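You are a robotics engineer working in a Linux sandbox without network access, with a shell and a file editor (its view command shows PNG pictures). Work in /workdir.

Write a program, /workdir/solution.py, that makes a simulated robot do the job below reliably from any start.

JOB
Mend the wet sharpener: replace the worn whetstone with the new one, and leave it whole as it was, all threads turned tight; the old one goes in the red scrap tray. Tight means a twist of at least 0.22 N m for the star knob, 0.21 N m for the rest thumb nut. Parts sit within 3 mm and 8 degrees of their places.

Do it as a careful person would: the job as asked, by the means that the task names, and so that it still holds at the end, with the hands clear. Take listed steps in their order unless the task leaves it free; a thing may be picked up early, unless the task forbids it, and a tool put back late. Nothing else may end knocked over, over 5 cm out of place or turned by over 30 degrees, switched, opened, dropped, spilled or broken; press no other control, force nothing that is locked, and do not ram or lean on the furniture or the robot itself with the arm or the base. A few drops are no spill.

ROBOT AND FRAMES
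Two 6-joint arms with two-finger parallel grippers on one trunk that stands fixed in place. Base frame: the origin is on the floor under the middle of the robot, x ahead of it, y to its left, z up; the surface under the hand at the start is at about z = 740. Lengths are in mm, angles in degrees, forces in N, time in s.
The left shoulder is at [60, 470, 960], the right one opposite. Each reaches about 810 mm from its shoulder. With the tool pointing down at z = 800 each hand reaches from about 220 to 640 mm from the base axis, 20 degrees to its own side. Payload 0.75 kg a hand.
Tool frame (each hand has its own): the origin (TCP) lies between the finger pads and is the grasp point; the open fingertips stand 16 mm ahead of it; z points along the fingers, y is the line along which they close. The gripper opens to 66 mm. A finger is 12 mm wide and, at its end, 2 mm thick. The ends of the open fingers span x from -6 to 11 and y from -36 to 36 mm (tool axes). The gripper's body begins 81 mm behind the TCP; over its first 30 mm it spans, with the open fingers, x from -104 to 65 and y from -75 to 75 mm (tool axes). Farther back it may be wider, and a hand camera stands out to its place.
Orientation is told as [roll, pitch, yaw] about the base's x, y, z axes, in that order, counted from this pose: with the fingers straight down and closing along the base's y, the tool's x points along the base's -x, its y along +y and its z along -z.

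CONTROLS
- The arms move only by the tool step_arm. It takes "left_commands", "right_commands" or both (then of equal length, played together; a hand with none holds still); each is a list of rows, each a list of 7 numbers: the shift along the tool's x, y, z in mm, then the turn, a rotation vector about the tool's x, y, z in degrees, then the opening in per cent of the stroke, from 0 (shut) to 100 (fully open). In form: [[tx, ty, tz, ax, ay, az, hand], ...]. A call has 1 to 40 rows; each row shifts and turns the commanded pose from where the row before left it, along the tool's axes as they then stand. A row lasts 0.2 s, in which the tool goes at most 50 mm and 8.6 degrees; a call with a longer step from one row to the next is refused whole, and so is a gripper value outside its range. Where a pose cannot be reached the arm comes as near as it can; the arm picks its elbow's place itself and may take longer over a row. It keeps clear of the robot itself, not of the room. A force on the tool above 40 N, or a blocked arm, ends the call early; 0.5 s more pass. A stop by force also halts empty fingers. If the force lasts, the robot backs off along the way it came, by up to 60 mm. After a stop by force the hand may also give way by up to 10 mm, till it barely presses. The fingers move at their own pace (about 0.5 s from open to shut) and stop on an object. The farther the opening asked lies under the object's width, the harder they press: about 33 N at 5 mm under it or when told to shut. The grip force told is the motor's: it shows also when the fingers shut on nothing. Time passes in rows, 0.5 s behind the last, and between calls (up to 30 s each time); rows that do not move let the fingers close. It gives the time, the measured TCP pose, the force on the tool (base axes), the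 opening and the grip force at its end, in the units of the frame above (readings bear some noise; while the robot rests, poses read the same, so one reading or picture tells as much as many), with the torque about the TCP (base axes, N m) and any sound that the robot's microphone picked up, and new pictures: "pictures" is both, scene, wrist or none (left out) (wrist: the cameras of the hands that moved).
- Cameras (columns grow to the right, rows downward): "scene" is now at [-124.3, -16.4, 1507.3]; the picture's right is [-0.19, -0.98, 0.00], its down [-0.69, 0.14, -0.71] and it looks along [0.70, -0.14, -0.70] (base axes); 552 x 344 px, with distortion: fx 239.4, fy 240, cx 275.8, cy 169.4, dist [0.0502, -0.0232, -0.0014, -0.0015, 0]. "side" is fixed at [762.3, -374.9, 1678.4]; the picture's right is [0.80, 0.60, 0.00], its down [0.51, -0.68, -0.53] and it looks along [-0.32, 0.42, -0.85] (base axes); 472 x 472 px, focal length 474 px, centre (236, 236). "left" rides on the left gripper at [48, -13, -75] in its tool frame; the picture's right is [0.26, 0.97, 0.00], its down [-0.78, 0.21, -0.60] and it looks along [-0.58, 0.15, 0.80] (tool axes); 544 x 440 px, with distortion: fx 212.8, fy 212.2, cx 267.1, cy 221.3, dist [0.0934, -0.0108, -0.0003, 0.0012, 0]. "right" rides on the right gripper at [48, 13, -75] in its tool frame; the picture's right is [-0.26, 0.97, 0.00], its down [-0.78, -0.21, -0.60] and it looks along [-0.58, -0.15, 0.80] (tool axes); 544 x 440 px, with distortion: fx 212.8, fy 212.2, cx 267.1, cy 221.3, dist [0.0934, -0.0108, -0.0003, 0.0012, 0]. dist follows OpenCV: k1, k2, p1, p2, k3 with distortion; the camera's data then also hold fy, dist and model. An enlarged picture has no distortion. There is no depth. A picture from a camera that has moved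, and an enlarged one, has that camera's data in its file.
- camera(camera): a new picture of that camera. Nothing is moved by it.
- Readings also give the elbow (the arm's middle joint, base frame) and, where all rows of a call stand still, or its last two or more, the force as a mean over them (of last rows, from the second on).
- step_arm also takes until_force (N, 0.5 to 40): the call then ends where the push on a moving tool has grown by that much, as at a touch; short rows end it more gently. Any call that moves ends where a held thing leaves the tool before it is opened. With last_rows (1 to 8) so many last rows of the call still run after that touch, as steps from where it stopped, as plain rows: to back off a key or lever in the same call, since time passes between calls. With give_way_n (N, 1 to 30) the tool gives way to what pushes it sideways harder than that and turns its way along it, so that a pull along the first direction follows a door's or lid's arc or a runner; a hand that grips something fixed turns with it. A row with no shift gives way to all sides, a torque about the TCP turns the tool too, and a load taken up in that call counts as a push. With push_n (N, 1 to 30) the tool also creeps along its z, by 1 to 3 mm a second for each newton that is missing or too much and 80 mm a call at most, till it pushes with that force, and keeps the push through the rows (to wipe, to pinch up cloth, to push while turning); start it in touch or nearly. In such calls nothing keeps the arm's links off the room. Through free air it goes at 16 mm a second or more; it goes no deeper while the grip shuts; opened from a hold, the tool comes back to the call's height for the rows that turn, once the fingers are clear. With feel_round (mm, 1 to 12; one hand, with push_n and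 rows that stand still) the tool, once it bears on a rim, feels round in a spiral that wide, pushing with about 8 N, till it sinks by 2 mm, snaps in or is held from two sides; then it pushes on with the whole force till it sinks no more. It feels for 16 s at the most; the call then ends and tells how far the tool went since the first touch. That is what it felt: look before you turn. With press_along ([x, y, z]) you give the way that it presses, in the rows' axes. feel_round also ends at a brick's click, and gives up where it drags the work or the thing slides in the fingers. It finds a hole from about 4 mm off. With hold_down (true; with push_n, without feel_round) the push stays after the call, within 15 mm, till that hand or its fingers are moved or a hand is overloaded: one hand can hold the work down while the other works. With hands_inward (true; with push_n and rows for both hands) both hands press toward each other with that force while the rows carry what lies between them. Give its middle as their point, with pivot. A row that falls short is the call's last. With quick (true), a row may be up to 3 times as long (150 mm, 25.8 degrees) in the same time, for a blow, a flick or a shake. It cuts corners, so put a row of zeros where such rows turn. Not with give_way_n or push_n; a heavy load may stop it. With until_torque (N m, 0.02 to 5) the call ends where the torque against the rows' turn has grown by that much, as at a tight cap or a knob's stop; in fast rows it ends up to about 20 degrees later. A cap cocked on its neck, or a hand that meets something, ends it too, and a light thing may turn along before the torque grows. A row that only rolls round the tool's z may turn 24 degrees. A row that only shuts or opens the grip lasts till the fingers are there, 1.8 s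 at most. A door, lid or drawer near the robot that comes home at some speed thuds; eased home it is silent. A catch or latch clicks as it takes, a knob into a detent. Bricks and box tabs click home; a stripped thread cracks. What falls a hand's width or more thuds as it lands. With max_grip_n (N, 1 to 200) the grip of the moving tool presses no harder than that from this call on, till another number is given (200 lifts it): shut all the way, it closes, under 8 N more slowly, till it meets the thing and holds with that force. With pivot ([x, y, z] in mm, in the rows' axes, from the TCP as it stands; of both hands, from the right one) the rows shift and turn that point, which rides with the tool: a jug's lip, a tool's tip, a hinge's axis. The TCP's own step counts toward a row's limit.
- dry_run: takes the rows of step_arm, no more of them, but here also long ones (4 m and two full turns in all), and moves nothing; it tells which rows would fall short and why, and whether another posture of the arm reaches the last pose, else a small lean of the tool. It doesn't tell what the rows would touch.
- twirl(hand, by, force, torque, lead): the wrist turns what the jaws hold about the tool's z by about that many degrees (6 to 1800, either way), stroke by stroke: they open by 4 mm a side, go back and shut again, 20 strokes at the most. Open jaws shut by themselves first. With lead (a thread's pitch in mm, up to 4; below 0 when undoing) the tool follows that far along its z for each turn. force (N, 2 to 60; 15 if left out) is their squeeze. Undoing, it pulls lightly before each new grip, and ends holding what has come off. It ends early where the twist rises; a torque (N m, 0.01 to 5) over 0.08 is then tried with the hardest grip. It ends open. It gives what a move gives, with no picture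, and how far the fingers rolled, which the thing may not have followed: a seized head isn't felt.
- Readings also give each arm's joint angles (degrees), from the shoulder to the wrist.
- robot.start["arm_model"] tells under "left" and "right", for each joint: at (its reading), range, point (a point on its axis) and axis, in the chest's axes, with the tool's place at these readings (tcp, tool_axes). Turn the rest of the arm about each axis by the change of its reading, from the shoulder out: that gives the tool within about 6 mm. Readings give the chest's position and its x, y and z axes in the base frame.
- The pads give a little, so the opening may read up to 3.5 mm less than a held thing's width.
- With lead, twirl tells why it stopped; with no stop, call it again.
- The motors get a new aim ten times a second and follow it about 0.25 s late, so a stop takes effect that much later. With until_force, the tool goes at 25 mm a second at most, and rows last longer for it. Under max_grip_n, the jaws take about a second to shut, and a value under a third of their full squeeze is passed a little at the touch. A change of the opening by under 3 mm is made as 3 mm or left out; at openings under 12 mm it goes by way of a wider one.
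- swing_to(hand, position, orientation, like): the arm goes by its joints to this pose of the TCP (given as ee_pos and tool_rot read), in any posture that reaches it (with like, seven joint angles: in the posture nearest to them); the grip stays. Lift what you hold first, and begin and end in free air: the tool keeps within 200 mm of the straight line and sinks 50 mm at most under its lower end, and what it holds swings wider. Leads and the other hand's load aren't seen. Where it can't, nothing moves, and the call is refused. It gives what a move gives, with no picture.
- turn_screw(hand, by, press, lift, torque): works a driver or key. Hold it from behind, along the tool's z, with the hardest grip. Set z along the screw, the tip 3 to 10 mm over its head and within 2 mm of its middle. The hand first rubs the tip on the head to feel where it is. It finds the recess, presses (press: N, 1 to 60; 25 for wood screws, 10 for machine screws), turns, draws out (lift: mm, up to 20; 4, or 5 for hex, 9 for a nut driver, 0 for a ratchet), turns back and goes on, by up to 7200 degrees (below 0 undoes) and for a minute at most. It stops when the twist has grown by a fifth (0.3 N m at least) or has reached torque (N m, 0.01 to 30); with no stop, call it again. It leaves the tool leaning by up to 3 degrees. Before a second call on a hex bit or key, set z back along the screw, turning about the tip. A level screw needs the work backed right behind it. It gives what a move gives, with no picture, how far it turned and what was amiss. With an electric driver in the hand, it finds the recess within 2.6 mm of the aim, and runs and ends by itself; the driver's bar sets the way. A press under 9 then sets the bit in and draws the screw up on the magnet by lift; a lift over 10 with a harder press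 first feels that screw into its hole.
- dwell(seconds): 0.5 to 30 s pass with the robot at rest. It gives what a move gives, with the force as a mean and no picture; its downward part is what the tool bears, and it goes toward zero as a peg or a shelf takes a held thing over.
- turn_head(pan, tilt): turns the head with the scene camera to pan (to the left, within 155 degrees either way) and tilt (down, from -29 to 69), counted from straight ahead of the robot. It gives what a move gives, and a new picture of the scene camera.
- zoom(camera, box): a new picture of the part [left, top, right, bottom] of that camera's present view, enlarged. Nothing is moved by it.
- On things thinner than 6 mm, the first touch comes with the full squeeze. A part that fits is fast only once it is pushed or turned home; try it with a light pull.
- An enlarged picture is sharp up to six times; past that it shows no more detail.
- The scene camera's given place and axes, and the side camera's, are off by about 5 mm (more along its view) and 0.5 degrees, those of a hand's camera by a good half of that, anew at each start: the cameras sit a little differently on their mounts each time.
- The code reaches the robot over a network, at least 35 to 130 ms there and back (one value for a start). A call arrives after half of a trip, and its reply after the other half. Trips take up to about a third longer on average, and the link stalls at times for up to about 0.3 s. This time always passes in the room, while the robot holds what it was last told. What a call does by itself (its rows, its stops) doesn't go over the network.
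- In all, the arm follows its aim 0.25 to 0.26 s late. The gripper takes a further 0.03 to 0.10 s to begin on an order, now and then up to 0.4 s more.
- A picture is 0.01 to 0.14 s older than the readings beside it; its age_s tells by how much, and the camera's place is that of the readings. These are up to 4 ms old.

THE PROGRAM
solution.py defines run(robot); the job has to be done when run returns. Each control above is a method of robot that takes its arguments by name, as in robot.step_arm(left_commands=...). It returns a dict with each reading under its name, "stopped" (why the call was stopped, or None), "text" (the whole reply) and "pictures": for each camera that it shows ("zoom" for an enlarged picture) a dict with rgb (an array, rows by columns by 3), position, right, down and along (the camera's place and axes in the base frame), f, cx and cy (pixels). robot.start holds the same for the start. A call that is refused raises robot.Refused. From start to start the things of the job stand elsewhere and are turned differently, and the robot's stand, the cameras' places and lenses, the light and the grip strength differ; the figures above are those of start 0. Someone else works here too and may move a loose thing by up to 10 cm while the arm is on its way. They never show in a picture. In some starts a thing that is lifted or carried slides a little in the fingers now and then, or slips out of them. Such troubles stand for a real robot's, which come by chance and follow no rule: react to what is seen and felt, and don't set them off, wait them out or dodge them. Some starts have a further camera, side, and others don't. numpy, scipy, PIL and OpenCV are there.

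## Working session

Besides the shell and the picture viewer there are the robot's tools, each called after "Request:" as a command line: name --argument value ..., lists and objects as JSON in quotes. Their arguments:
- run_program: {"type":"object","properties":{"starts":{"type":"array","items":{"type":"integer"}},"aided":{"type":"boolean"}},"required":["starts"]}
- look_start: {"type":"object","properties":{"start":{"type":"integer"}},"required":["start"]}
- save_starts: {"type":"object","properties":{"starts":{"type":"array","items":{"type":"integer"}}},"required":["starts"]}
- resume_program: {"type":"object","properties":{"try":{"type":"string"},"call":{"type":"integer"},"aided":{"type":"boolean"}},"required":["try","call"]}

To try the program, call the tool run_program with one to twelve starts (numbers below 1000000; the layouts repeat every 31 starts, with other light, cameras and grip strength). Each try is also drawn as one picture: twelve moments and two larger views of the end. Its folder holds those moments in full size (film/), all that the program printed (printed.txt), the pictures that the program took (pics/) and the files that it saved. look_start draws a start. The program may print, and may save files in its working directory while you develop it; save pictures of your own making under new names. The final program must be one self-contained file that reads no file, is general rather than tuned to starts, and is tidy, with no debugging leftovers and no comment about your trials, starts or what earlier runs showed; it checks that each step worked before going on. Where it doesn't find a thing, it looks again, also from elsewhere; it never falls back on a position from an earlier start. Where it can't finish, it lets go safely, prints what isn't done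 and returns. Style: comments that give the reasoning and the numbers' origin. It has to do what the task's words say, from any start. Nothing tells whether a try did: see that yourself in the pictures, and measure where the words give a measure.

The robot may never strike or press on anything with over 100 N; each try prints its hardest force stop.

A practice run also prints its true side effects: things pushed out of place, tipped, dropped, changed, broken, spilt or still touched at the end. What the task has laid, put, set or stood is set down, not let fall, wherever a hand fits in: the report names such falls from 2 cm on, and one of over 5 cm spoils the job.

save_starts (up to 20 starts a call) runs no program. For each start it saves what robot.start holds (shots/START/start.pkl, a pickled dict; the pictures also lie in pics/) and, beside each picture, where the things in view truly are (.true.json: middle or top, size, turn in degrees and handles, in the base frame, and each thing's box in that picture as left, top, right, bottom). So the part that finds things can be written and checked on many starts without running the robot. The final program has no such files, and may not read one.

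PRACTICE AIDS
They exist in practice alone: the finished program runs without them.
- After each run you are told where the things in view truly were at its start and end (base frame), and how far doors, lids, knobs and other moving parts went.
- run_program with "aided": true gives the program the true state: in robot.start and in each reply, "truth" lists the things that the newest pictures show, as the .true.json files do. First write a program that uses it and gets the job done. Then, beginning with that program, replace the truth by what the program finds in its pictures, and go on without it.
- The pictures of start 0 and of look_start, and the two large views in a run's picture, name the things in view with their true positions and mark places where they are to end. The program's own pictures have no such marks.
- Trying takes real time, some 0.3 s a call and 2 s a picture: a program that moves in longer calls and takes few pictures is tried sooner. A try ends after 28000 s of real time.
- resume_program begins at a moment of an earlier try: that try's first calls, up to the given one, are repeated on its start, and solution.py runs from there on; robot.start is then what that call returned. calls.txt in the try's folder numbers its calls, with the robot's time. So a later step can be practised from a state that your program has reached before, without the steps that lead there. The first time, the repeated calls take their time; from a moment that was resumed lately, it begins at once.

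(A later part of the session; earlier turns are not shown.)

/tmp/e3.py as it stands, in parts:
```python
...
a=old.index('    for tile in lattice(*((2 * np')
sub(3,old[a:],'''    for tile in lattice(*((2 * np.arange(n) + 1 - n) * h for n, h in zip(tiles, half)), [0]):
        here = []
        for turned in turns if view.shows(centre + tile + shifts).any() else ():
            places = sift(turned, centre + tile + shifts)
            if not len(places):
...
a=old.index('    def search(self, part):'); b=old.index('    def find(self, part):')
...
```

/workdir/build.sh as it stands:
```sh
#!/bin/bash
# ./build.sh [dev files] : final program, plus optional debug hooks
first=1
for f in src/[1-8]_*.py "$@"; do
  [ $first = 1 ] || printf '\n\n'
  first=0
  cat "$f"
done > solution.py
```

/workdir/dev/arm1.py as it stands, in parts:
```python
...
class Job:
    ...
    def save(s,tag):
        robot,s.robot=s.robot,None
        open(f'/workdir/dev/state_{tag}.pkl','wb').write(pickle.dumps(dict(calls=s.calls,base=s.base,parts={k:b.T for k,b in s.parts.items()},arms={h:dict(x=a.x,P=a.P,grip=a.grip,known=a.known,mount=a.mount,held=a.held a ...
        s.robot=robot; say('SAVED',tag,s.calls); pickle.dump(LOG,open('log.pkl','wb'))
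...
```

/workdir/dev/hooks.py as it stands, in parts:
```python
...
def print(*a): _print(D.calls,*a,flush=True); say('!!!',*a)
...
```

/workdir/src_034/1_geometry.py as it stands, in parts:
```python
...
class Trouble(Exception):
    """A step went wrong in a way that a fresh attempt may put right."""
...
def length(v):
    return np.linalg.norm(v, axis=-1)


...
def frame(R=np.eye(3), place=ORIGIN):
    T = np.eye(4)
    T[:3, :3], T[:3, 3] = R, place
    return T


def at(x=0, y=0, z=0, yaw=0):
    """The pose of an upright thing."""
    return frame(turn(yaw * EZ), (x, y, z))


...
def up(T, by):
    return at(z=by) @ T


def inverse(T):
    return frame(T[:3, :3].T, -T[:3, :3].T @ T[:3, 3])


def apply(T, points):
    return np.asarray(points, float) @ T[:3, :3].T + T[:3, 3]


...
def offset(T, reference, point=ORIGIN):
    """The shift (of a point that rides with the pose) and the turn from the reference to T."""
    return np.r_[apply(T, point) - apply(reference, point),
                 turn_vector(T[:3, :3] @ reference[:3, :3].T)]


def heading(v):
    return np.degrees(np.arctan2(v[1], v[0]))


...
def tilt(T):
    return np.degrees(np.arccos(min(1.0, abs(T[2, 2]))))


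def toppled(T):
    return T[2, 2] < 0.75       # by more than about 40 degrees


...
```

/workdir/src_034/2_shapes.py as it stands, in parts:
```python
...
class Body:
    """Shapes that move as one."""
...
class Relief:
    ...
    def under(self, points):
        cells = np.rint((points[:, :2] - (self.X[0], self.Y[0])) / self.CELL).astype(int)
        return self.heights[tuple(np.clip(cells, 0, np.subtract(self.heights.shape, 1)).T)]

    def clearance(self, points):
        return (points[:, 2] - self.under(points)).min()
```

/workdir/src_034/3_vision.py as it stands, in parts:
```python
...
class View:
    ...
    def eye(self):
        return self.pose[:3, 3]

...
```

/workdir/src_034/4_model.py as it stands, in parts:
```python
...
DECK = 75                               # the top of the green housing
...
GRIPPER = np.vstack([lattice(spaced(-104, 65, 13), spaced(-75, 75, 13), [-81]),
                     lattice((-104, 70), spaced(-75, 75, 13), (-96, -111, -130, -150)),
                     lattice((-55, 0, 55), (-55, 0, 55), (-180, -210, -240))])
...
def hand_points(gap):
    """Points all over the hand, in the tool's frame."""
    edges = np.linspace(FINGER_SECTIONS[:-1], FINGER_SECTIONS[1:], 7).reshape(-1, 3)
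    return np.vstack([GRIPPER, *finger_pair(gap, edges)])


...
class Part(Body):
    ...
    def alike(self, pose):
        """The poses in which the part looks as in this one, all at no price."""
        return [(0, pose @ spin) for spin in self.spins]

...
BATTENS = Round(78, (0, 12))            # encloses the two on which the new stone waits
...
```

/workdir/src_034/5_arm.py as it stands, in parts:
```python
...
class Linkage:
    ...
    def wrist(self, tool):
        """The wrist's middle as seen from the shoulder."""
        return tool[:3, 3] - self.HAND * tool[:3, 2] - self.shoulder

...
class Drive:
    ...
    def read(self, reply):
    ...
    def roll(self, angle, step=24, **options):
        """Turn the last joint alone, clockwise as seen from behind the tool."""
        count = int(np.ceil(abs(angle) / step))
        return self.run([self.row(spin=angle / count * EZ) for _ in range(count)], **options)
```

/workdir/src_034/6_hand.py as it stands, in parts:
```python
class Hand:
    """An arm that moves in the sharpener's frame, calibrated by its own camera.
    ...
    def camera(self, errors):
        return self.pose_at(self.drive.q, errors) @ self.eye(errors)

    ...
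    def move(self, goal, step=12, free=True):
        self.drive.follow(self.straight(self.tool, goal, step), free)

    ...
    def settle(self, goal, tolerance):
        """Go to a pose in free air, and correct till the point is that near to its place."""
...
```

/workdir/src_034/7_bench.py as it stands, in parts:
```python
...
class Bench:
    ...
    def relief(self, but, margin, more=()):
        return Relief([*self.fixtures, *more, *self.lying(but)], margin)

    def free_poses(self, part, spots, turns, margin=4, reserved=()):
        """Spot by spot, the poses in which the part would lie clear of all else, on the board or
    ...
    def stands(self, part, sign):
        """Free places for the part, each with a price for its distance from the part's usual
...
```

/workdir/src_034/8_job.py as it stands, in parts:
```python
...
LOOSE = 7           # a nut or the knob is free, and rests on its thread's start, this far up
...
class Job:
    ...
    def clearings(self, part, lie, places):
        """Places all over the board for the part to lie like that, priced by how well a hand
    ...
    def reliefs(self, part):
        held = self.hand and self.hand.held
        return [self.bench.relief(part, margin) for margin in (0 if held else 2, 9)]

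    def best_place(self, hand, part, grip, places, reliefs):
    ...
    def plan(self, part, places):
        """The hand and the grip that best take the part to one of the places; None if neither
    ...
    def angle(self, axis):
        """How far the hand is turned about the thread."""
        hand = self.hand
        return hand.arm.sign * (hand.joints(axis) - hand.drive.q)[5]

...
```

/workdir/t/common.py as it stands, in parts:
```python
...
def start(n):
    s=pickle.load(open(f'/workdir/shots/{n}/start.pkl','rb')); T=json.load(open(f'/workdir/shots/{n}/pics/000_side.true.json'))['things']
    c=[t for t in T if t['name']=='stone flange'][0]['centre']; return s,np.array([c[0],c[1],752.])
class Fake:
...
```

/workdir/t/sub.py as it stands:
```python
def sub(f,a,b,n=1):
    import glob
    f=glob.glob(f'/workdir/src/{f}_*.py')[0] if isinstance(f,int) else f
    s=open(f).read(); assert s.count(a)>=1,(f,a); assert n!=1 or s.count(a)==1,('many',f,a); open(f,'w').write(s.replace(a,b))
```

```bash
cd /workdir && f=$(grep -l "783   settle 8 tol 1.0 \[34" runs/03*/dbg.txt); echo $f; grep -B14 -A8 "783   settle 8 tol 1.0 \[34" $f | cut -c1-230; f=$(grep -l "249 !!! Trying to take off the right" runs/0*/dbg.txt); echo $f;  grep -B14 -A8 "249 !!! Trying to take off the right" $f | cut -c1-230
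```

```text
runs/031_start59/dbg.txt
 737   settle 6 tol 0.8 [-0.23 -1.95 -1.17] -> [-0.07 -0.31 -1.27 -0.23  0.17  0.1 ]
 742   slide True 10:(0.8,0.8,0.9) 7:(-0.0,-0.2,-0.9) 4:(-0.1,-0.6,-1.4) 1:(0.4,-0.7,-0.5) -2:(-0.1,-1.1,-2.3) rot [-0.41  0.04 -0.04] F [0.7, 1.7, 8.1]
 746   slide True 14:(-0.5,-0.3,1.5) 28:(0.3,0.4,-1.5) rot [ 0.04 -0.06  0.07] F [3.9, 5.2, 0.4]
 747   look r 0.93 215 innov [ 0.03  0.21 -0.07  0.04 -0.06  0.01] at [-46.  96. 170.]
 747   seen left thumb nut 0.73 36 [-46.82  95.41 127.7 ] err [ 0.2  0.4 -0.3] yaw 0.0/56.0 tilt 0.2/0
 748   travel [-47.  95. 170.] tilt 2 yaw 54 miss [-1.33 -1.76 -0.61 -0.15  0.33  0.16] bias [ 0.38 -0.09  0.27  0.13 -0.02 -0.  ] play [ 0.07  0.04 -0.   -0.1  -0.05  0.02]
 749   look r 0.86 184 innov [0.13 0.49 0.86 0.01 0.01 0.03] at [-48.  94. 161.]
 749   seen left thumb nut 1.0 49 [-47.1   94.87 127.55] err [-0.1 -0.1 -0.5] yaw 0.0/56.0 tilt 0.4/0
 751   settle 2 tol 1.5 [-0.57 -0.54 -6.02] -> [ 0.58  0.44  0.36  0.08  0.05 -0.05]
 753   slide True 13:(0.7,1.8,3.8) 2:(-2.3,-1.4,-2.8) rot [-0.32  0.4   0.1 ] F [1.4, 0.6, 1.5]
 754   look r 0.87 153 innov [ 0.07  0.3  -0.35  0.05  0.01  0.05] at [-46.  94. 139.]
 759   settle 4 tol 1.0 [-2.64 -1.01 -6.51] -> [ 0.22 -0.59 -1.17 -0.16 -0.09 -0.17]
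 775 STOPPED stopped in row 8 (right hand): the force on the tool passed its limit at 45 N (the readings are from after the stop); the commanded pose is now the measured one
 775    roll -287.94 q5 6.68 twist 0.1 gap 43.9
 783   settle 8 tol 1.0 [34.54  4.31  5.56] -> [ 0.64  0.46  4.74  0.67 -0.51 -0.08]
 785 STOPPED stopped in row 2 (right hand): the torque grew by the amount asked; the commanded pose is now the measured one
 785    roll 288 q5 -141.51 twist 0.09 gap 26.1
 790    roll -6 q5 -75.96 twist -0.0 gap 44.2
 791    roll 6 q5 -70.7 twist 0.01 gap 44.2
 793    roll 2 q5 -68.86 twist -0.02 gap 25.1
 794    roll 2 q5 -66.79 twist -0.05 gap 25.1
 795    roll 2 q5 -64.69 twist -0.03 gap 25.1
 796    roll 2 q5 -62.8 twist -0.02 gap 24.8
runs/032_start74/dbg.txt runs/033_start87/dbg.txt
runs/032_start74/dbg.txt- 233   settle 1 tol 1.5 [-0.7  -1.18 -5.06] -> [-0.68 -1.15 -0.92 -0.19  0.3  -0.27]
runs/032_start74/dbg.txt- 235   slide True 13:(-0.1,-0.8,-0.5) 4:(-3.7,-0.0,-0.7) rot [-0.19  0.43 -0.15] F [-0.4, 0.4, 1.8]
runs/032_start74/dbg.txt- 236   look r 0.73 134 innov [-1.27  3.15 -1.09  0.1   0.19 -0.28] at [  33. -314.   19.]
runs/032_start74/dbg.txt- 236   seen right thumb nut 0.75 67 [  29.02 -313.91   20.28] err [-1.1 -0.   0.3] yaw -90.0/266.0 tilt 1.0/180
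runs/032_start74/dbg.txt- 238   settle 2 tol 0.9 [-3.68  0.32 -4.69] -> [ 0.66 -0.41 -0.08 -0.02 -0.17 -0.08]
runs/032_start74/dbg.txt- 240   took right thumb nut 27.6 33.1 [-1.31  0.    6.61]
runs/032_start74/dbg.txt- 242   slide True 4:(-0.5,0.2,-0.2) 7:(-0.3,0.5,0.9) rot [ 0.07 -0.01 -0.03] F [1.9, 0.0, -3.9]
runs/032_start74/dbg.txt- 244 TEXT right hand out of reach, approached as far as the arm can: row 2 (row 2: the arm would meet the robot's body; short by 10.0 mm and 0.0 degrees)
runs/032_start74/dbg.txt- 244   travel [-101. -210.   50.] tilt 50 yaw 150 miss [ -1.26   1.5  -49.72   0.19  -0.32  -0.23] bias [-0.31 -1.5   0.35  1.5   1.5  -1.5 ] play [ 0.12  0.03  0.04 -0.11 -0.06  0.16]
runs/032_start74/dbg.txt- 245   look r 0.91 115 innov [-0.99  0.21  1.04  0.33 -0.08  0.25] at [ -93. -213.  131.]
runs/032_start74/dbg.txt- 245   held right thumb nut 0.67 62 [ 0.04 -0.4   0.11  0.07  0.26 -0.48]  err [-0.6  0.4 -0.4] yaw 77.4/-28.0 tilt 89.5/90
runs/032_start74/dbg.txt- 245   seen scrap tray 0.99 90 [  70.32 -275.83    0.39] err [ 0.3 -0.8  0.4] yaw -0.1/0.0 tilt 0.3/0
runs/032_start74/dbg.txt- 246 TEXT right hand out of reach, approached as far as the arm can: row 20 (row 20: the arm would meet the robot's body; short by 6.0 mm and 0.0 degrees)
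runs/032_start74/dbg.txt- 249   settle 4 tol 1.5 [  -4.28    0.9  -112.56] -> [ -3.19 -10.69 -76.2   -0.68  -0.14  -2.54]
runs/032_start74/dbg.txt: 249 !!! Trying to take off the right thumb nut: something holds the hand back.
runs/032_start74/dbg.txt- 251   travel [  29. -319.   49.] tilt 40 yaw 89 miss [  2.44   6.48 -65.24   2.21  -2.88   0.63] bias [ 0.85 -1.5  -1.5  -1.5   1.5   1.5 ] play [ 0.15  0.03  0.06 -0.1  -0.06  0.16]
runs/032_start74/dbg.txt- 252   look r 0.77 181 innov [ 0.35  0.47  0.38 -0.04  0.24 -0.01] at [  31. -325.  168.]
runs/032_start74/dbg.txt- 252   held right thumb nut 0.7 65 [ 0.13  0.24 -0.12 -0.19  0.05  1.32]  err [-0.8  0.1 -0.5] yaw -92.3/263.0 tilt 8.0/173
runs/032_start74/dbg.txt- 252   seen scrap tray 0.99 98 [  69.66 -274.97    0.29] err [-0.3  0.1  0.3] yaw 0.0/0.0 tilt 0.3/0
runs/032_start74/dbg.txt- 256   settle 4 tol 1.5 [  -2.37   11.23 -143.17] -> [  3.7    8.08 -65.09   2.59  -3.25   0.42]
runs/032_start74/dbg.txt- 256 !!! Trying to take off the right thumb nut: something holds the hand back.
runs/032_start74/dbg.txt- 257   travel [  29. -319.   49.] tilt 40 yaw 91 miss [  2.74   7.51 -65.22   2.39  -2.9    0.39] bias [ 0.87 -1.5  -1.5  -1.5   1.5   1.5 ] play [ 0.09  0.03  0.06 -0.1  -0.06  0.16]
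runs/032_start74/dbg.txt- 258   look r 0.77 199 innov [0.27 0.19 0.36 0.06 0.12 0.05] at [  31. -325.  169.]
--
runs/033_start87/dbg.txt- 224   cands right thumb nut cpu 1 [(58, 1.0, [-46.0, -101.0, 132.0], 4), (32, 0.62, [-43.0, -101.0, 152.0], 174), (32, 0.77, [-31.0, -104.0, 137.0], 87)] TRUE [([-90.0, 270.0, 8.0], 0), ([-47.0, -95.0, 13
runs/033_start87/dbg.txt- 224   seen right thumb nut 1.0 58 [ -45.79 -100.67  132.47] err [ 1.8 -5.8  4.5] yaw 0.0/127.0 tilt 4.2/0 BAD
runs/033_start87/dbg.txt- 225   travel [ -44. -100.  182.] tilt 5 yaw 45 miss [-0.51  0.47  0.64  0.12 -0.19  0.13] bias [-0.06 -0.36  0.51  0.13  0.07 -0.14] play [-0.06 -0.   -0.01 -0.1  -0.04 -0.1 ]
runs/033_start87/dbg.txt- 226   look r 0.9 523 innov [-0.82 -0.04 -0.24 -0.01  0.28  0.05] at [ -44. -101.  170.]
runs/033_start87/dbg.txt- 226   seen right thumb nut 0.89 56 [-47.15 -95.3  128.73] err [-0.2 -0.3  0.7] yaw 45.1/127.0 tilt 0.3/0
runs/033_start87/dbg.txt- 227   settle 1 tol 1.5 [-3.4   5.75 -9.72] -> [ 0.36  0.65  1.44 -0.01 -0.23  0.06]
runs/033_start87/dbg.txt- 229   slide True 13:(-0.2,1.7,0.9) 4:(-0.4,0.8,-0.4) rot [0.19 0.17 0.07] F [-2.3, -2.8, 2.7]
runs/033_start87/dbg.txt- 230   look r 0.86 510 innov [ 1.15 -0.56  0.34 -0.02  0.12 -0.03] at [-48. -96. 143.]
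runs/033_start87/dbg.txt- 230   seen right thumb nut 0.91 69 [-47.27 -95.41 128.47] err [-0.2 -0.5  0.5] yaw 45.1/127.0 tilt 0.4/0
runs/033_start87/dbg.txt- 238   settle 8 tol 0.9 [ 0.32  0.18 -4.48] -> [-0.42 -0.73 -3.97 -0.31  0.15  0.12]
runs/033_start87/dbg.txt- 240   took right thumb nut 25.0 32.7 [ 6.4   0.   25.95]
runs/033_start87/dbg.txt- 245   slide True 4:(0.3,-0.5,-0.7) 8:(0.6,-0.3,-0.0) 12:(0.1,0.4,2.6) 16:(-0.2,-0.2,2.5) rot [ 0.04  0.1  -0.04] F [1.2, 2.9, -1.5]
runs/033_start87/dbg.txt- 247 TEXT heard: thud
runs/033_start87/dbg.txt- 247 DROPPED right thumb nut [ -74.93 -236.86  185.03] 7 9
runs/033_start87/dbg.txt: 249 !!! Trying to take off the right thumb nut: forced drop.
runs/033_start87/dbg.txt- 253   travel [ -62. -214.  175.] tilt 10 yaw 60 miss [ 1.45  2.86  5.19  0.52 -0.31  0.04] bias [-0.07 -0.7   0.98 -0.   -0.06 -0.05] play [-0.04  0.09  0.05 -0.05  0.01 -0.08]
runs/033_start87/dbg.txt- 254   look r 0.48 305 innov [ 0.21  3.22  2.77 -1.46  0.93 -0.29] at [ -65. -220.  160.]
runs/033_start87/dbg.txt- 254   cands right thumb nut cpu 2 [(37, 0.77, [-90.0, -237.0, 14.0], 90), (35, 1.0, [-79.0, -242.0, 2.0], 1), (31, 0.71, [-71.0, -251.0, 14.0], 90)] TRUE [([-90.0, 270.0, 8.0], 0), ([-76.0, -237.0, 8.0], 
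runs/033_start87/dbg.txt- 255   travel [ -79. -242.   65.] tilt 0 yaw 60 miss [1.15 0.02 1.02 0.12 0.08 0.18] bias [-0.04 -0.7   1.08  0.02 -0.16  0.14] play [-0.03  0.1   0.03 -0.04 -0.   -0.07]
runs/033_start87/dbg.txt- 256   look r 0.7 47 innov [-2.15 -2.35  0.91 -0.34 -0.06 -0.33] at [ -81. -244.   52.]
runs/033_start87/dbg.txt- 256   cands right thumb nut cpu 1 [(54, 0.95, [-78.0, -242.0, 2.0], 2), (29, 0.6, [-77.0, -241.0, 21.0], 176), (28, 0.6, [-84.0, -251.0, 13.0], 89)] TRUE [([-90.0, 270.0, 8.0], 0), ([-76.0, -237.0, 8.0], 
runs/033_start87/dbg.txt- 256   seen right thumb nut 0.95 57 [ -78.14 -242.      1.84] err [-2.3 -4.8  1.8] yaw 0.0/126.0 tilt 1.8/0 BAD
runs/033_start87/dbg.txt- 256 ===== 8 take off the tool rest t 464.9 wall 852 cpu 47
```

```bash
cd /workdir && cat > solution.py <<'EOF'
def run(robot):
    print(robot.start["text"])
    robot.camera(camera="right")
    robot.zoom(camera="scene", box=[220, 100, 380, 220])
    print(robot.dwell(seconds=1)["text"])
EOF
```

```text
(no output)
```

Request:
resume_program --try "034_start106" --call 170 --aided true

```text
start 106: the program ran to its end; ended at 321 s after 3 calls; force stops 0; side effects: tool rest is still touched; picture: runs/035_start106/film.png
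truly, at the start (base frame, mm): new whetstone middle [500.0, 275.0, 774.0], turned -90.0 degrees; stone flange middle [415.0, 0.0, 864.0], turned -90.0 degrees; tool rest middle [368.0, 0.0, 874.0], turned -90.0 degrees; drip feeder middle [507.0, 0.0, 891.0], turned -90.0 degrees; star knob middle [415.0, 0.0, 881.0], turned -90.0 degrees; rest thumb nut middle [368.0, 95.0, 881.0], turned -90.0 degrees; rest thumb nut middle [368.0, -95.0, 881.0], turned -90.0 degrees; worn whetstone middle [415.0, 0.0, 847.0], turned -90.0 degrees; red scrap tray top [485.0, -275.0, 756.0], turned 90.0 degrees; wet sharpener middle [440.0, 0.0, 820.0], turned -90.0 degrees; sharpener board middle [445.0, 0.0, 752.0], turned -90.0 degrees; red scrap tray middle [485.0, -275.0, 763.0], turned -90.0 degrees
truly, at the end (base frame, mm): new whetstone middle [500.0, 275.0, 774.0], turned -90.0 degrees; stone flange middle [415.0, 0.0, 864.0], turned -90.0 degrees; tool rest middle [369.0, -1.0, 874.0], turned -90.0 degrees; drip feeder middle [323.0, 340.0, 788.0], turned 0.0 degrees; star knob middle [415.0, 0.0, 881.0], turned -90.0 degrees; rest thumb nut middle [322.0, 273.0, 760.0], turned -46.0 degrees; rest thumb nut middle [368.0, -95.0, 883.0], turned 123.0 degrees; worn whetstone middle [415.0, 0.0, 847.0], turned -90.0 degrees; red scrap tray top [485.0, -275.0, 756.0], turned 90.0 degrees; wet sharpener middle [440.0, 0.0, 820.0], turned -90.0 degrees; sharpener board middle [445.0, 0.0, 752.0], turned -90.0 degrees; red scrap tray middle [485.0, -275.0, 763.0], turned -90.0 degrees; green boot sock middle [475.0, 658.0, 743.0], its own corners (two of the hem, then the upper outer ends) [[303.0, 703.0, 746.0], [476.0, 572.0, 741.0], [663.0, 666.0, 742.0], [624.0,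 736.0, 745.0]], the middle of its top edge [462.0, 670.0, 742.0], 100% lying open; sharpener leaflet middle [756.0, 51.0, 873.0], turned -84.0 degrees; green boot sock middle [475.0, 786.0, 743.0], its own corners (two of the hem, then the upper outer ends) [[303.0, 831.0, 746.0], [476.0, 700.0, 741.0], [663.0, 794.0, 742.0], [624.0, 864.0, 745.0]], the middle of its top edge [462.0, 798.0, 742.0], 100% lying open
time_s: 319.5
left_ee_pos: [261.7, 540.6, 1044.0]
left_tool_rot: [0.2, -0.8, 0.2]
left_wrist_force: [1.4, 0.0, -0.2]
left_ft_torque: [0.01, -0.01, 0.01]
left_finger_gap: 44.0
left_grasp_force: 0.1
left_joint angles: [-19.3, -28.1, 0.0, 119.8, 0.1, 87.5, -19.2]
left_elbow: [-23.8, 441.0, 1253.0]
right_ee_pos: [337.2, -82.2, 890.4]
right_tool_rot: [-7.4, 0.2, -86.7]
right_wrist_force: [-11.4, 3.8, 3.1]
right_ft_torque: [-0.04, 0.11, 0.14]
right_finger_gap: 42.0
right_grasp_force: 0.1
right_joint angles: [52.0, 31.7, 0.0, 76.9, 5.9, 76.2, 137.0]
right_elbow: [188.0, -305.9, 1183.9]
right joints allow a turn about the tool's z of: [30.0, -310.0]
chest position: [-0.3, 0.2, 960.1]
chest axes: [[1.0, 0.0, 0.0004], [0.0, 1.0, -0.0001], [-0.0004, 0.0001, 1.0]]
head pan, tilt: [-0.1, 50.1]
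time_s: 321.2
left_ee_pos: [261.7, 540.7, 1044.1]
left_tool_rot: [0.2, -0.8, 0.2]
left_wrist_force: [0.4, -0.6, -0.2]
left_mean force: [0.7, -0.12, -0.09]
left_ft_torque: [-0.04, 0.03, -0.01]
left_finger_gap: 44.0
left_grasp_force: 0.0
left_joint angles: [-19.4, -28.1, 0.0, 119.8, 0.1, 87.5, -19.2]
left_elbow: [-23.8, 441.0, 1253.0]
right_ee_pos: [337.2, -82.1, 890.4]
right_tool_rot: [-7.4, 0.2, -86.9]
right_wrist_force: [-11.0, 3.9, 3.6]
right_mean force: [-11.26, 4.06, 4.03]
right_ft_torque: [0.03, 0.09, 0.11]
right_finger_gap: 42.0
right_grasp_force: 0.1
right_joint angles: [52.0, 31.7, 0.0, 76.9, 5.9, 76.2, 137.2]
right_elbow: [188.0, -305.9, 1183.9]
chest position: [-0.3, 0.2, 960.1]
chest axes: [[1.0, 0.0, 0.0004], [0.0, 1.0, -0.0001], [-0.0004, 0.0001, 1.0]]
head pan, tilt: [-0.1, 50.1]
```

```bash
cd /workdir && ./build.sh; ls runs/035_start106/pics runs/035_start106/film; python3 - <<'EOF'
from PIL import Image
import glob
fs=[f for f in sorted(glob.glob('runs/035_start106/pics/*.png'))][-2:]
ims=[Image.open(f).convert('RGB') for f in fs]; W=Image.new('RGB',(sum(i.width for i in ims),max(i.height for i in ims))); x=0
for i in ims: W.paste(i,(x,0)); x+=i.width
W.save('v/a.png'); print(fs)
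EOF
```

```text
runs/035_start106/film:
00_0s.png
01_23s.png
02_48s.png
03_64s.png
04_84s.png
05_109s.png
06_129s.png
07_162s.png
08_193s.png
09_229s.png
10_287s.png
11_321s.png

runs/035_start106/pics:
207_right.json
207_right.png
208_zoom.json
208_zoom.png
['runs/035_start106/pics/207_right.png', 'runs/035_start106/pics/208_zoom.png']
```

View /workdir/v/a.png

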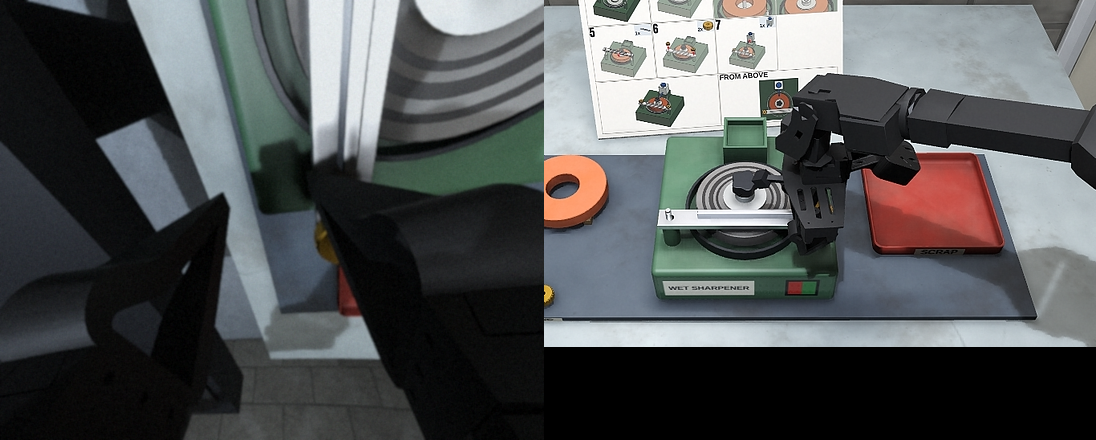

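```bash
cd /workdir && cat > /tmp/e.py <<'EOF'
import sys; sys.path.insert(0,'/workdir/t')
from sub import sub
sub(7,'''    def free_poses(self, part, spots, turns, margin=4, reserved=()):
        """Spot by spot, the poses in which the part would lie clear of all else, on the board or
        the housing."""
        ground, margins = self.relief(part, 0), self.relief(part, margin, [*reserved, *self.barred])
        for (x, y, _), level in zip(spots, ground.under(spots)):
            for pose in (at(x, y, level) @ turned for turned in turns if level in (0, DECK)):
                points = apply(pose, part.points)
                clear = margins.under(points).max() <= level
                if clear and (ground.under(points) == level).mean() > 0.8:
                    yield pose
''','''    def free_poses(self, part, spots, turns, margin, reserved=()):
        """Spot by spot, the poses in which the part would lie on the board or the housing, clear
        of all else by the margin. What is over 30 mm high is passed on a longer way down and may
        be tipped over, so it gets three times the margin."""
        ground = self.relief(part, 0)
        near, far = (self.relief(part, k * margin, [*reserved, *self.barred]) for k in (1, 3))
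        for (x, y, _), level in zip(spots, ground.under(spots)):
            for pose in (at(x, y, level) @ turned for turned in turns if level in (0, DECK)):
                points = apply(pose, part.points)
                if (near.under(points).max() <= level and far.under(points).max() <= level + 30
                        and (ground.under(points) == level).mean() > 0.8):
                    yield pose
''')
sub(4,"stand=(-92, 360)","stand=(-100, 362)")
sub(4,"stand=(-92, 272)","stand=(-96, 266)")
sub(4,"stand=(-44, 275)","stand=(-45, 275)")
sub(4,"stand=(-94, 186)","stand=(-96, 186)")
sub(4,'''    def guided(self, pose):
''','''    def sits(self, place):
        """Whether the part is at a place that bears it: if it is seen lower, the match errs."""
        miss = offset(self.pose, place)
        return (length(np.maximum(miss[:3], (-np.inf, -np.inf, 0))) < 2.8 and tilt(self.pose) < 4
                and not toppled(self.pose) and (self.period < 360 or abs(miss[5]) < 6))

    def guided(self, pose):
''')
sub(8,'''        self.carry(part, lambda hand: part.alike(place))
        miss = offset(part.pose, place)
        if length(miss[:3]) > 2.8 or tilt(part.pose) > 4 or part.period == 360 and abs(miss[5]) > 6:
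            raise Trouble("it does not sit in its place")
''','''        if not part.sits(place):
            self.carry(part, lambda hand: part.alike(place))
        if not part.sits(place):
            raise Trouble("it does not sit in its place")
''')
sub(8,'''        """Turn the open hand to that angle about the thread, and centre it there."""
        hand = self.hand
        if length(hand.wrist(axis)) > Hand.EASY:        # or a finger may dip beside the tool rest
            hand.move(up(axis @ at(yaw=self.angle(axis)), 6), free=False)
        if hand.drive.roll(angle - self.angle(axis), until_torque=0.25):
            raise Trouble("a finger caught on something")
        hand.settle(axis @ at(yaw=angle), 1.0)
''','''        """Turn the open hand to that angle about the thread, and centre it there. It turns a
        little higher up, or a finger might dip beside the tool rest and pull the hand aside."""
        hand, goal = self.hand, axis @ at(yaw=angle)
        hand.move(up(axis @ at(yaw=self.angle(axis)), 6), free=False)
        stopped = hand.drive.roll(angle - self.angle(axis), until_torque=0.25)
        if stopped or length(hand.miss(goal)[:2]) > 12:
            raise Trouble("a finger caught on something")
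        hand.settle(goal, 1.0)
''')
EOF
python3 /tmp/e.py
cat > t/clear.py <<'EOF'
# planned chain with clearances
exec(open('/workdir/t/common.py').read())
rng=np.random.default_rng(int(sys.argv[2]) if len(sys.argv)>2 else 0); s0,_=start(0)
def room(b,part,tool,pose):
    pts=apply(tool,hand_points(part.opening)); lat=0
    for m in range(0,17,2):
        if b.relief(part,m).clearance(pts)<0: break
        lat=m
    return f"{lat}/{b.relief(part,9).clearance(apply(tool,GRIPPER)):.0f}"
def chain(o):
    job=Job(Fake(s0)); job.hand=job.hands[1]; b=job.bench; b.robot_base=frame(place=-o); b.new.pose=at(85,275,12); b.tray.pose=at(*(70,-275)+rng.normal(0,1,2)); b.fixtures.append(Body([BATTENS],at(85,275))); out=[]
    def carry(part,places):
        c=job.plan(part,places)
        if c is None: out.append(f'({part.name}: relay)'); return False
        h,g=c; job.hand=h; r0=room(b,part,part.pose@g,part.pose); g=g@at(*rng.normal(0,.7,3)); h.held=part; h.inhand=inverse(g); pr,place=job.best_place(h,part,g,places(h),job.reliefs(part)); h.held=None
        if place is None: out.append(f'{part.name}: NOPLACE'); return False
        s=max(length(h.wrist(up(part.pose@g,part.guided(part.pose)+6))),length(h.wrist(up(place@g,part.guided(place)+6))))
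        out.append(f"{part.name.split()[-1][:5]} {h.drive.side[0]} {'' if part.guided(place) else str(place[:2,3].round().astype(int).tolist())+str(round(heading(place[:,0])) if part.period==360 else '')} {r0} {room(b,part,place@g,place)}"+(f' s{s:.0f}' if s>594 else ''))
        part.pose=at(*rng.normal(0,1.3,2))@place; part.untouched=False; return True
    def both(p,pl):
        if not carry(p,pl) and not (carry(p,job.clearings(p,np.eye(4),pl)) and carry(p,pl)): out.append('FAIL '+p.name)
    for p in b.in_the_way:
        if p.tight: p.pose=up(p.seat,LOOSE)
        both(p,job.stands(p))
    both(b.worn,lambda h:[(0,up(b.tray.pose,4)@s) for s in b.worn.spins]); out.append('\n      ')
    for p in [b.new,*b.in_the_way[::-1]]:
        both(p,lambda h:[(0,up(p.seat,LOOSE if p.tight else 0)@s) for s in p.spins]); p.pose=p.seat
    return out
ALL=[(415,50),(465,-100),(415,0),(415,100),(415,-150),(465,-150),(365,50),(465,-50),(365,-100),(365,-50),(415,-100)]
for xy in eval(sys.argv[1]):
    print(xy,' | '.join(chain(np.array([*xy,752.])+rng.normal(0,3,3))),flush=True)
EOF
export OMP_NUM_THREADS=1; (python3 t/clear.py "ALL[:6]" > /tmp/c1.txt 2>&1 &  python3 t/clear.py "ALL[6:]" > /tmp/c2.txt 2>&1; wait); cat /tmp/c1.txt /tmp/c2.txt
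```

```text
(415, 50) feede l [-100, 362]90 16/48 16/85 | nut l [-96, 266] 16/90 12/32 | nut r [-96, -266] 16/90 16/80 | rest l [-45, 275]0 10/80 16/35 | knob l [100, 80] 16/109 16/69 | flang l [-96, 186] 16/72 12/28 | stone r [70, -276] 16/22 10/55 | 
       | stone l  16/67 16/22 | flang l  12/28 16/70 | knob l  16/69 16/110 | rest l  16/34 10/79 | nut r  16/78 16/89 | nut l  10/30 16/89 | feede l  16/85 16/47
(465, -100) feede r [-100, -362]-90 16/48 16/63 | nut r [-96, -266] 16/79 16/43 | nut r [-84, -234] 16/90 14/28 | rest r [-49, -275]0 10/80 8/35 | knob r [100, -80] 16/109 12/67 | flang r [-96, -186] 16/72 8/27 | stone r [70, -273] 16/22 12/55 | 
       | stone l  16/71 16/15 | flang r  10/28 16/72 | knob r  12/67 16/108 | rest r  10/34 10/79 | nut r  14/27 16/89 | nut r  16/16 16/78 | feede r  16/63 16/48
(415, 0) feede r [-100, -362]-90 16/18 16/24 | nut l [-96, 266] 16/90 16/71 | nut r [-96, -266] 16/90 14/31 | rest l [-45, 275]0 10/80 16/74 | knob l [100, 80] 16/92 16/75 | flang l [-96, 186] 16/67 14/12 | stone r [69, -275] 16/22 12/54 | 
       | stone l  16/67 16/22 | flang l  14/44 16/67 | knob l  16/76 16/93 | rest l  16/91 10/81 | nut r  16/30 16/91 | nut l  16/90 16/91 | feede r  16/24 16/18
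(415, 100) feede l [-100, 362]90 16/66 16/102 | nut l [-96, 266] 16/90 8/31 | nut r [-96, -266] 16/94 16/81 | rest l [-45, 275]0 10/80 16/33 | knob l [100, 80] 16/110 10/58 | flang l [-96, 186] 16/72 12/28 | stone r [70, -276] 16/22 12/56 | 
       | stone l  16/67 16/22 | flang l  8/28 16/72 | knob l  12/59 16/111 | rest l  16/34 10/80 | nut r  16/81 16/95 | nut l  12/30 16/90 | feede l  16/103 16/66
(415, -150) feede r [-100, -362]-90 16/84 16/99 | nut r [-96, -266] 16/90 12/29 | nut r [-76, -242] 16/90 12/27 | rest r [-45, -275]0 10/80 0/35 | knob r [100, -80] 16/110 10/59 | flang r [-96, -186] 16/72 14/27 | stone r [66, -275] 16/22 12/56 | 
       | stone l  16/71 16/15 s604 | flang r  12/28 16/72 | knob r  12/59 16/110 | (tool rest: relay) | (tool rest: relay) | FAIL tool rest | nut r  14/27 16/90 | nut r  10/30 16/90 | feede r  16/99 16/84
(465, -150) feede r [-100, -362]-90 16/66 16/81 | nut r [-96, -266] 16/90 12/31 | nut r [-76, -242] 16/90 14/28 | rest r [-45, -275]180 10/80 8/35 | knob r [100, -80] 16/110 12/60 | flang r [-96, -186] 16/72 12/29 | stone r [71, -276] 16/22 12/54 | 
       | (new stone: relay) | stone l [-66, 240] 16/78 16/25 | stone r  8/9 16/22 | flang r  12/28 16/71 | knob r  10/59 16/110 | rest r  8/34 10/79 | nut r  14/27 16/89 | nut r  10/30 16/90 | feede r  16/81 16/67
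(365, 50) feede l [-100, 362]90 16/48 16/85 | nut l [-96, 266] 16/90 12/32 | nut r [-96, -266] 16/90 16/80 | rest l [-45, 275]0 10/80 16/35 | knob l [100, 80] 16/110 12/60 | flang l [-96, 186] 16/72 12/28 | stone r [70, -276] 14/22 10/55 | 
       | stone l  16/67 16/22 | flang l  12/28 16/70 | knob l  10/59 16/110 | rest l  16/34 10/79 | nut r  16/80 16/89 | nut l  10/30 16/89 | feede l  16/85 16/47
(465, -50) feede r [-100, -362]-90 16/18 16/25 | nut l [-96, 266] 16/90 16/69 | nut r [-96, -266] 16/90 12/30 | rest r [-49, -275]0 10/80 8/35 | knob r [100, -80] 16/92 12/66 | flang r [-96, -186] 16/67 10/41 | stone r [70, -273] 16/22 12/55 | 
       | stone l  16/78 16/22 | flang r  12/44 16/67 | knob r  12/66 16/92 | rest r  10/34 10/79 | nut r  12/30 16/89 | nut l  16/90 16/90 | feede r  16/24 16/18
(365, -100) feede r [-100, -362]90 16/120 16/81 | nut l [-96, 266] 16/90 16/91 | nut r [-96, -266] 16/79 16/37 | rest r [-49, -275]0 10/80 8/34 | knob r [100, -80] 16/110 10/58 | flang r [-96, -186] 16/72 12/27 | stone r [69, -275] 16/22 12/54 | 
       | stone l  16/67 16/22 | flang r  12/28 16/72 | knob r  12/59 16/111 | rest r  8/34 10/81 | nut r  16/36 16/79 | nut l  16/90 16/91 | feede r  16/79 16/121
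(365, -50) feede r [-100, -362]-90 16/48 16/62 | nut l [-96, 266] 16/90 16/103 | nut r [-96, -266] 16/90 8/29 | rest r [-49, -275]0 10/80 8/33 | knob r [100, -80] 16/110 10/58 | flang r [-96, -186] 16/72 12/28 | stone r [70, -276] 16/22 12/56 | 
       | stone l  16/67 14/22 | flang r  10/28 16/72 | knob r  10/59 16/111 | rest r  10/34 10/80 | nut r  10/30 16/91 | nut l  16/102 16/90 | feede r  16/63 16/48
(415, -100) feede r [-100, -362]-90 16/66 16/82 | nut r [-96, -266] 16/90 12/29 | nut r [-76, -242] 16/90 12/27 | rest r [-45, -275]0 10/80 0/35 | knob r [100, -80] 16/110 10/59 | flang r [-96, -186] 16/72 14/27 | stone r [66, -275] 16/22 12/56 | 
       | stone l  16/78 16/21 | flang r  12/28 16/72 | knob r  12/59 16/110 | (tool rest: relay) | (tool rest: relay) | FAIL tool rest | nut r  14/27 16/90 | nut r  10/30 16/90 | feede r  16/81 16/67
```

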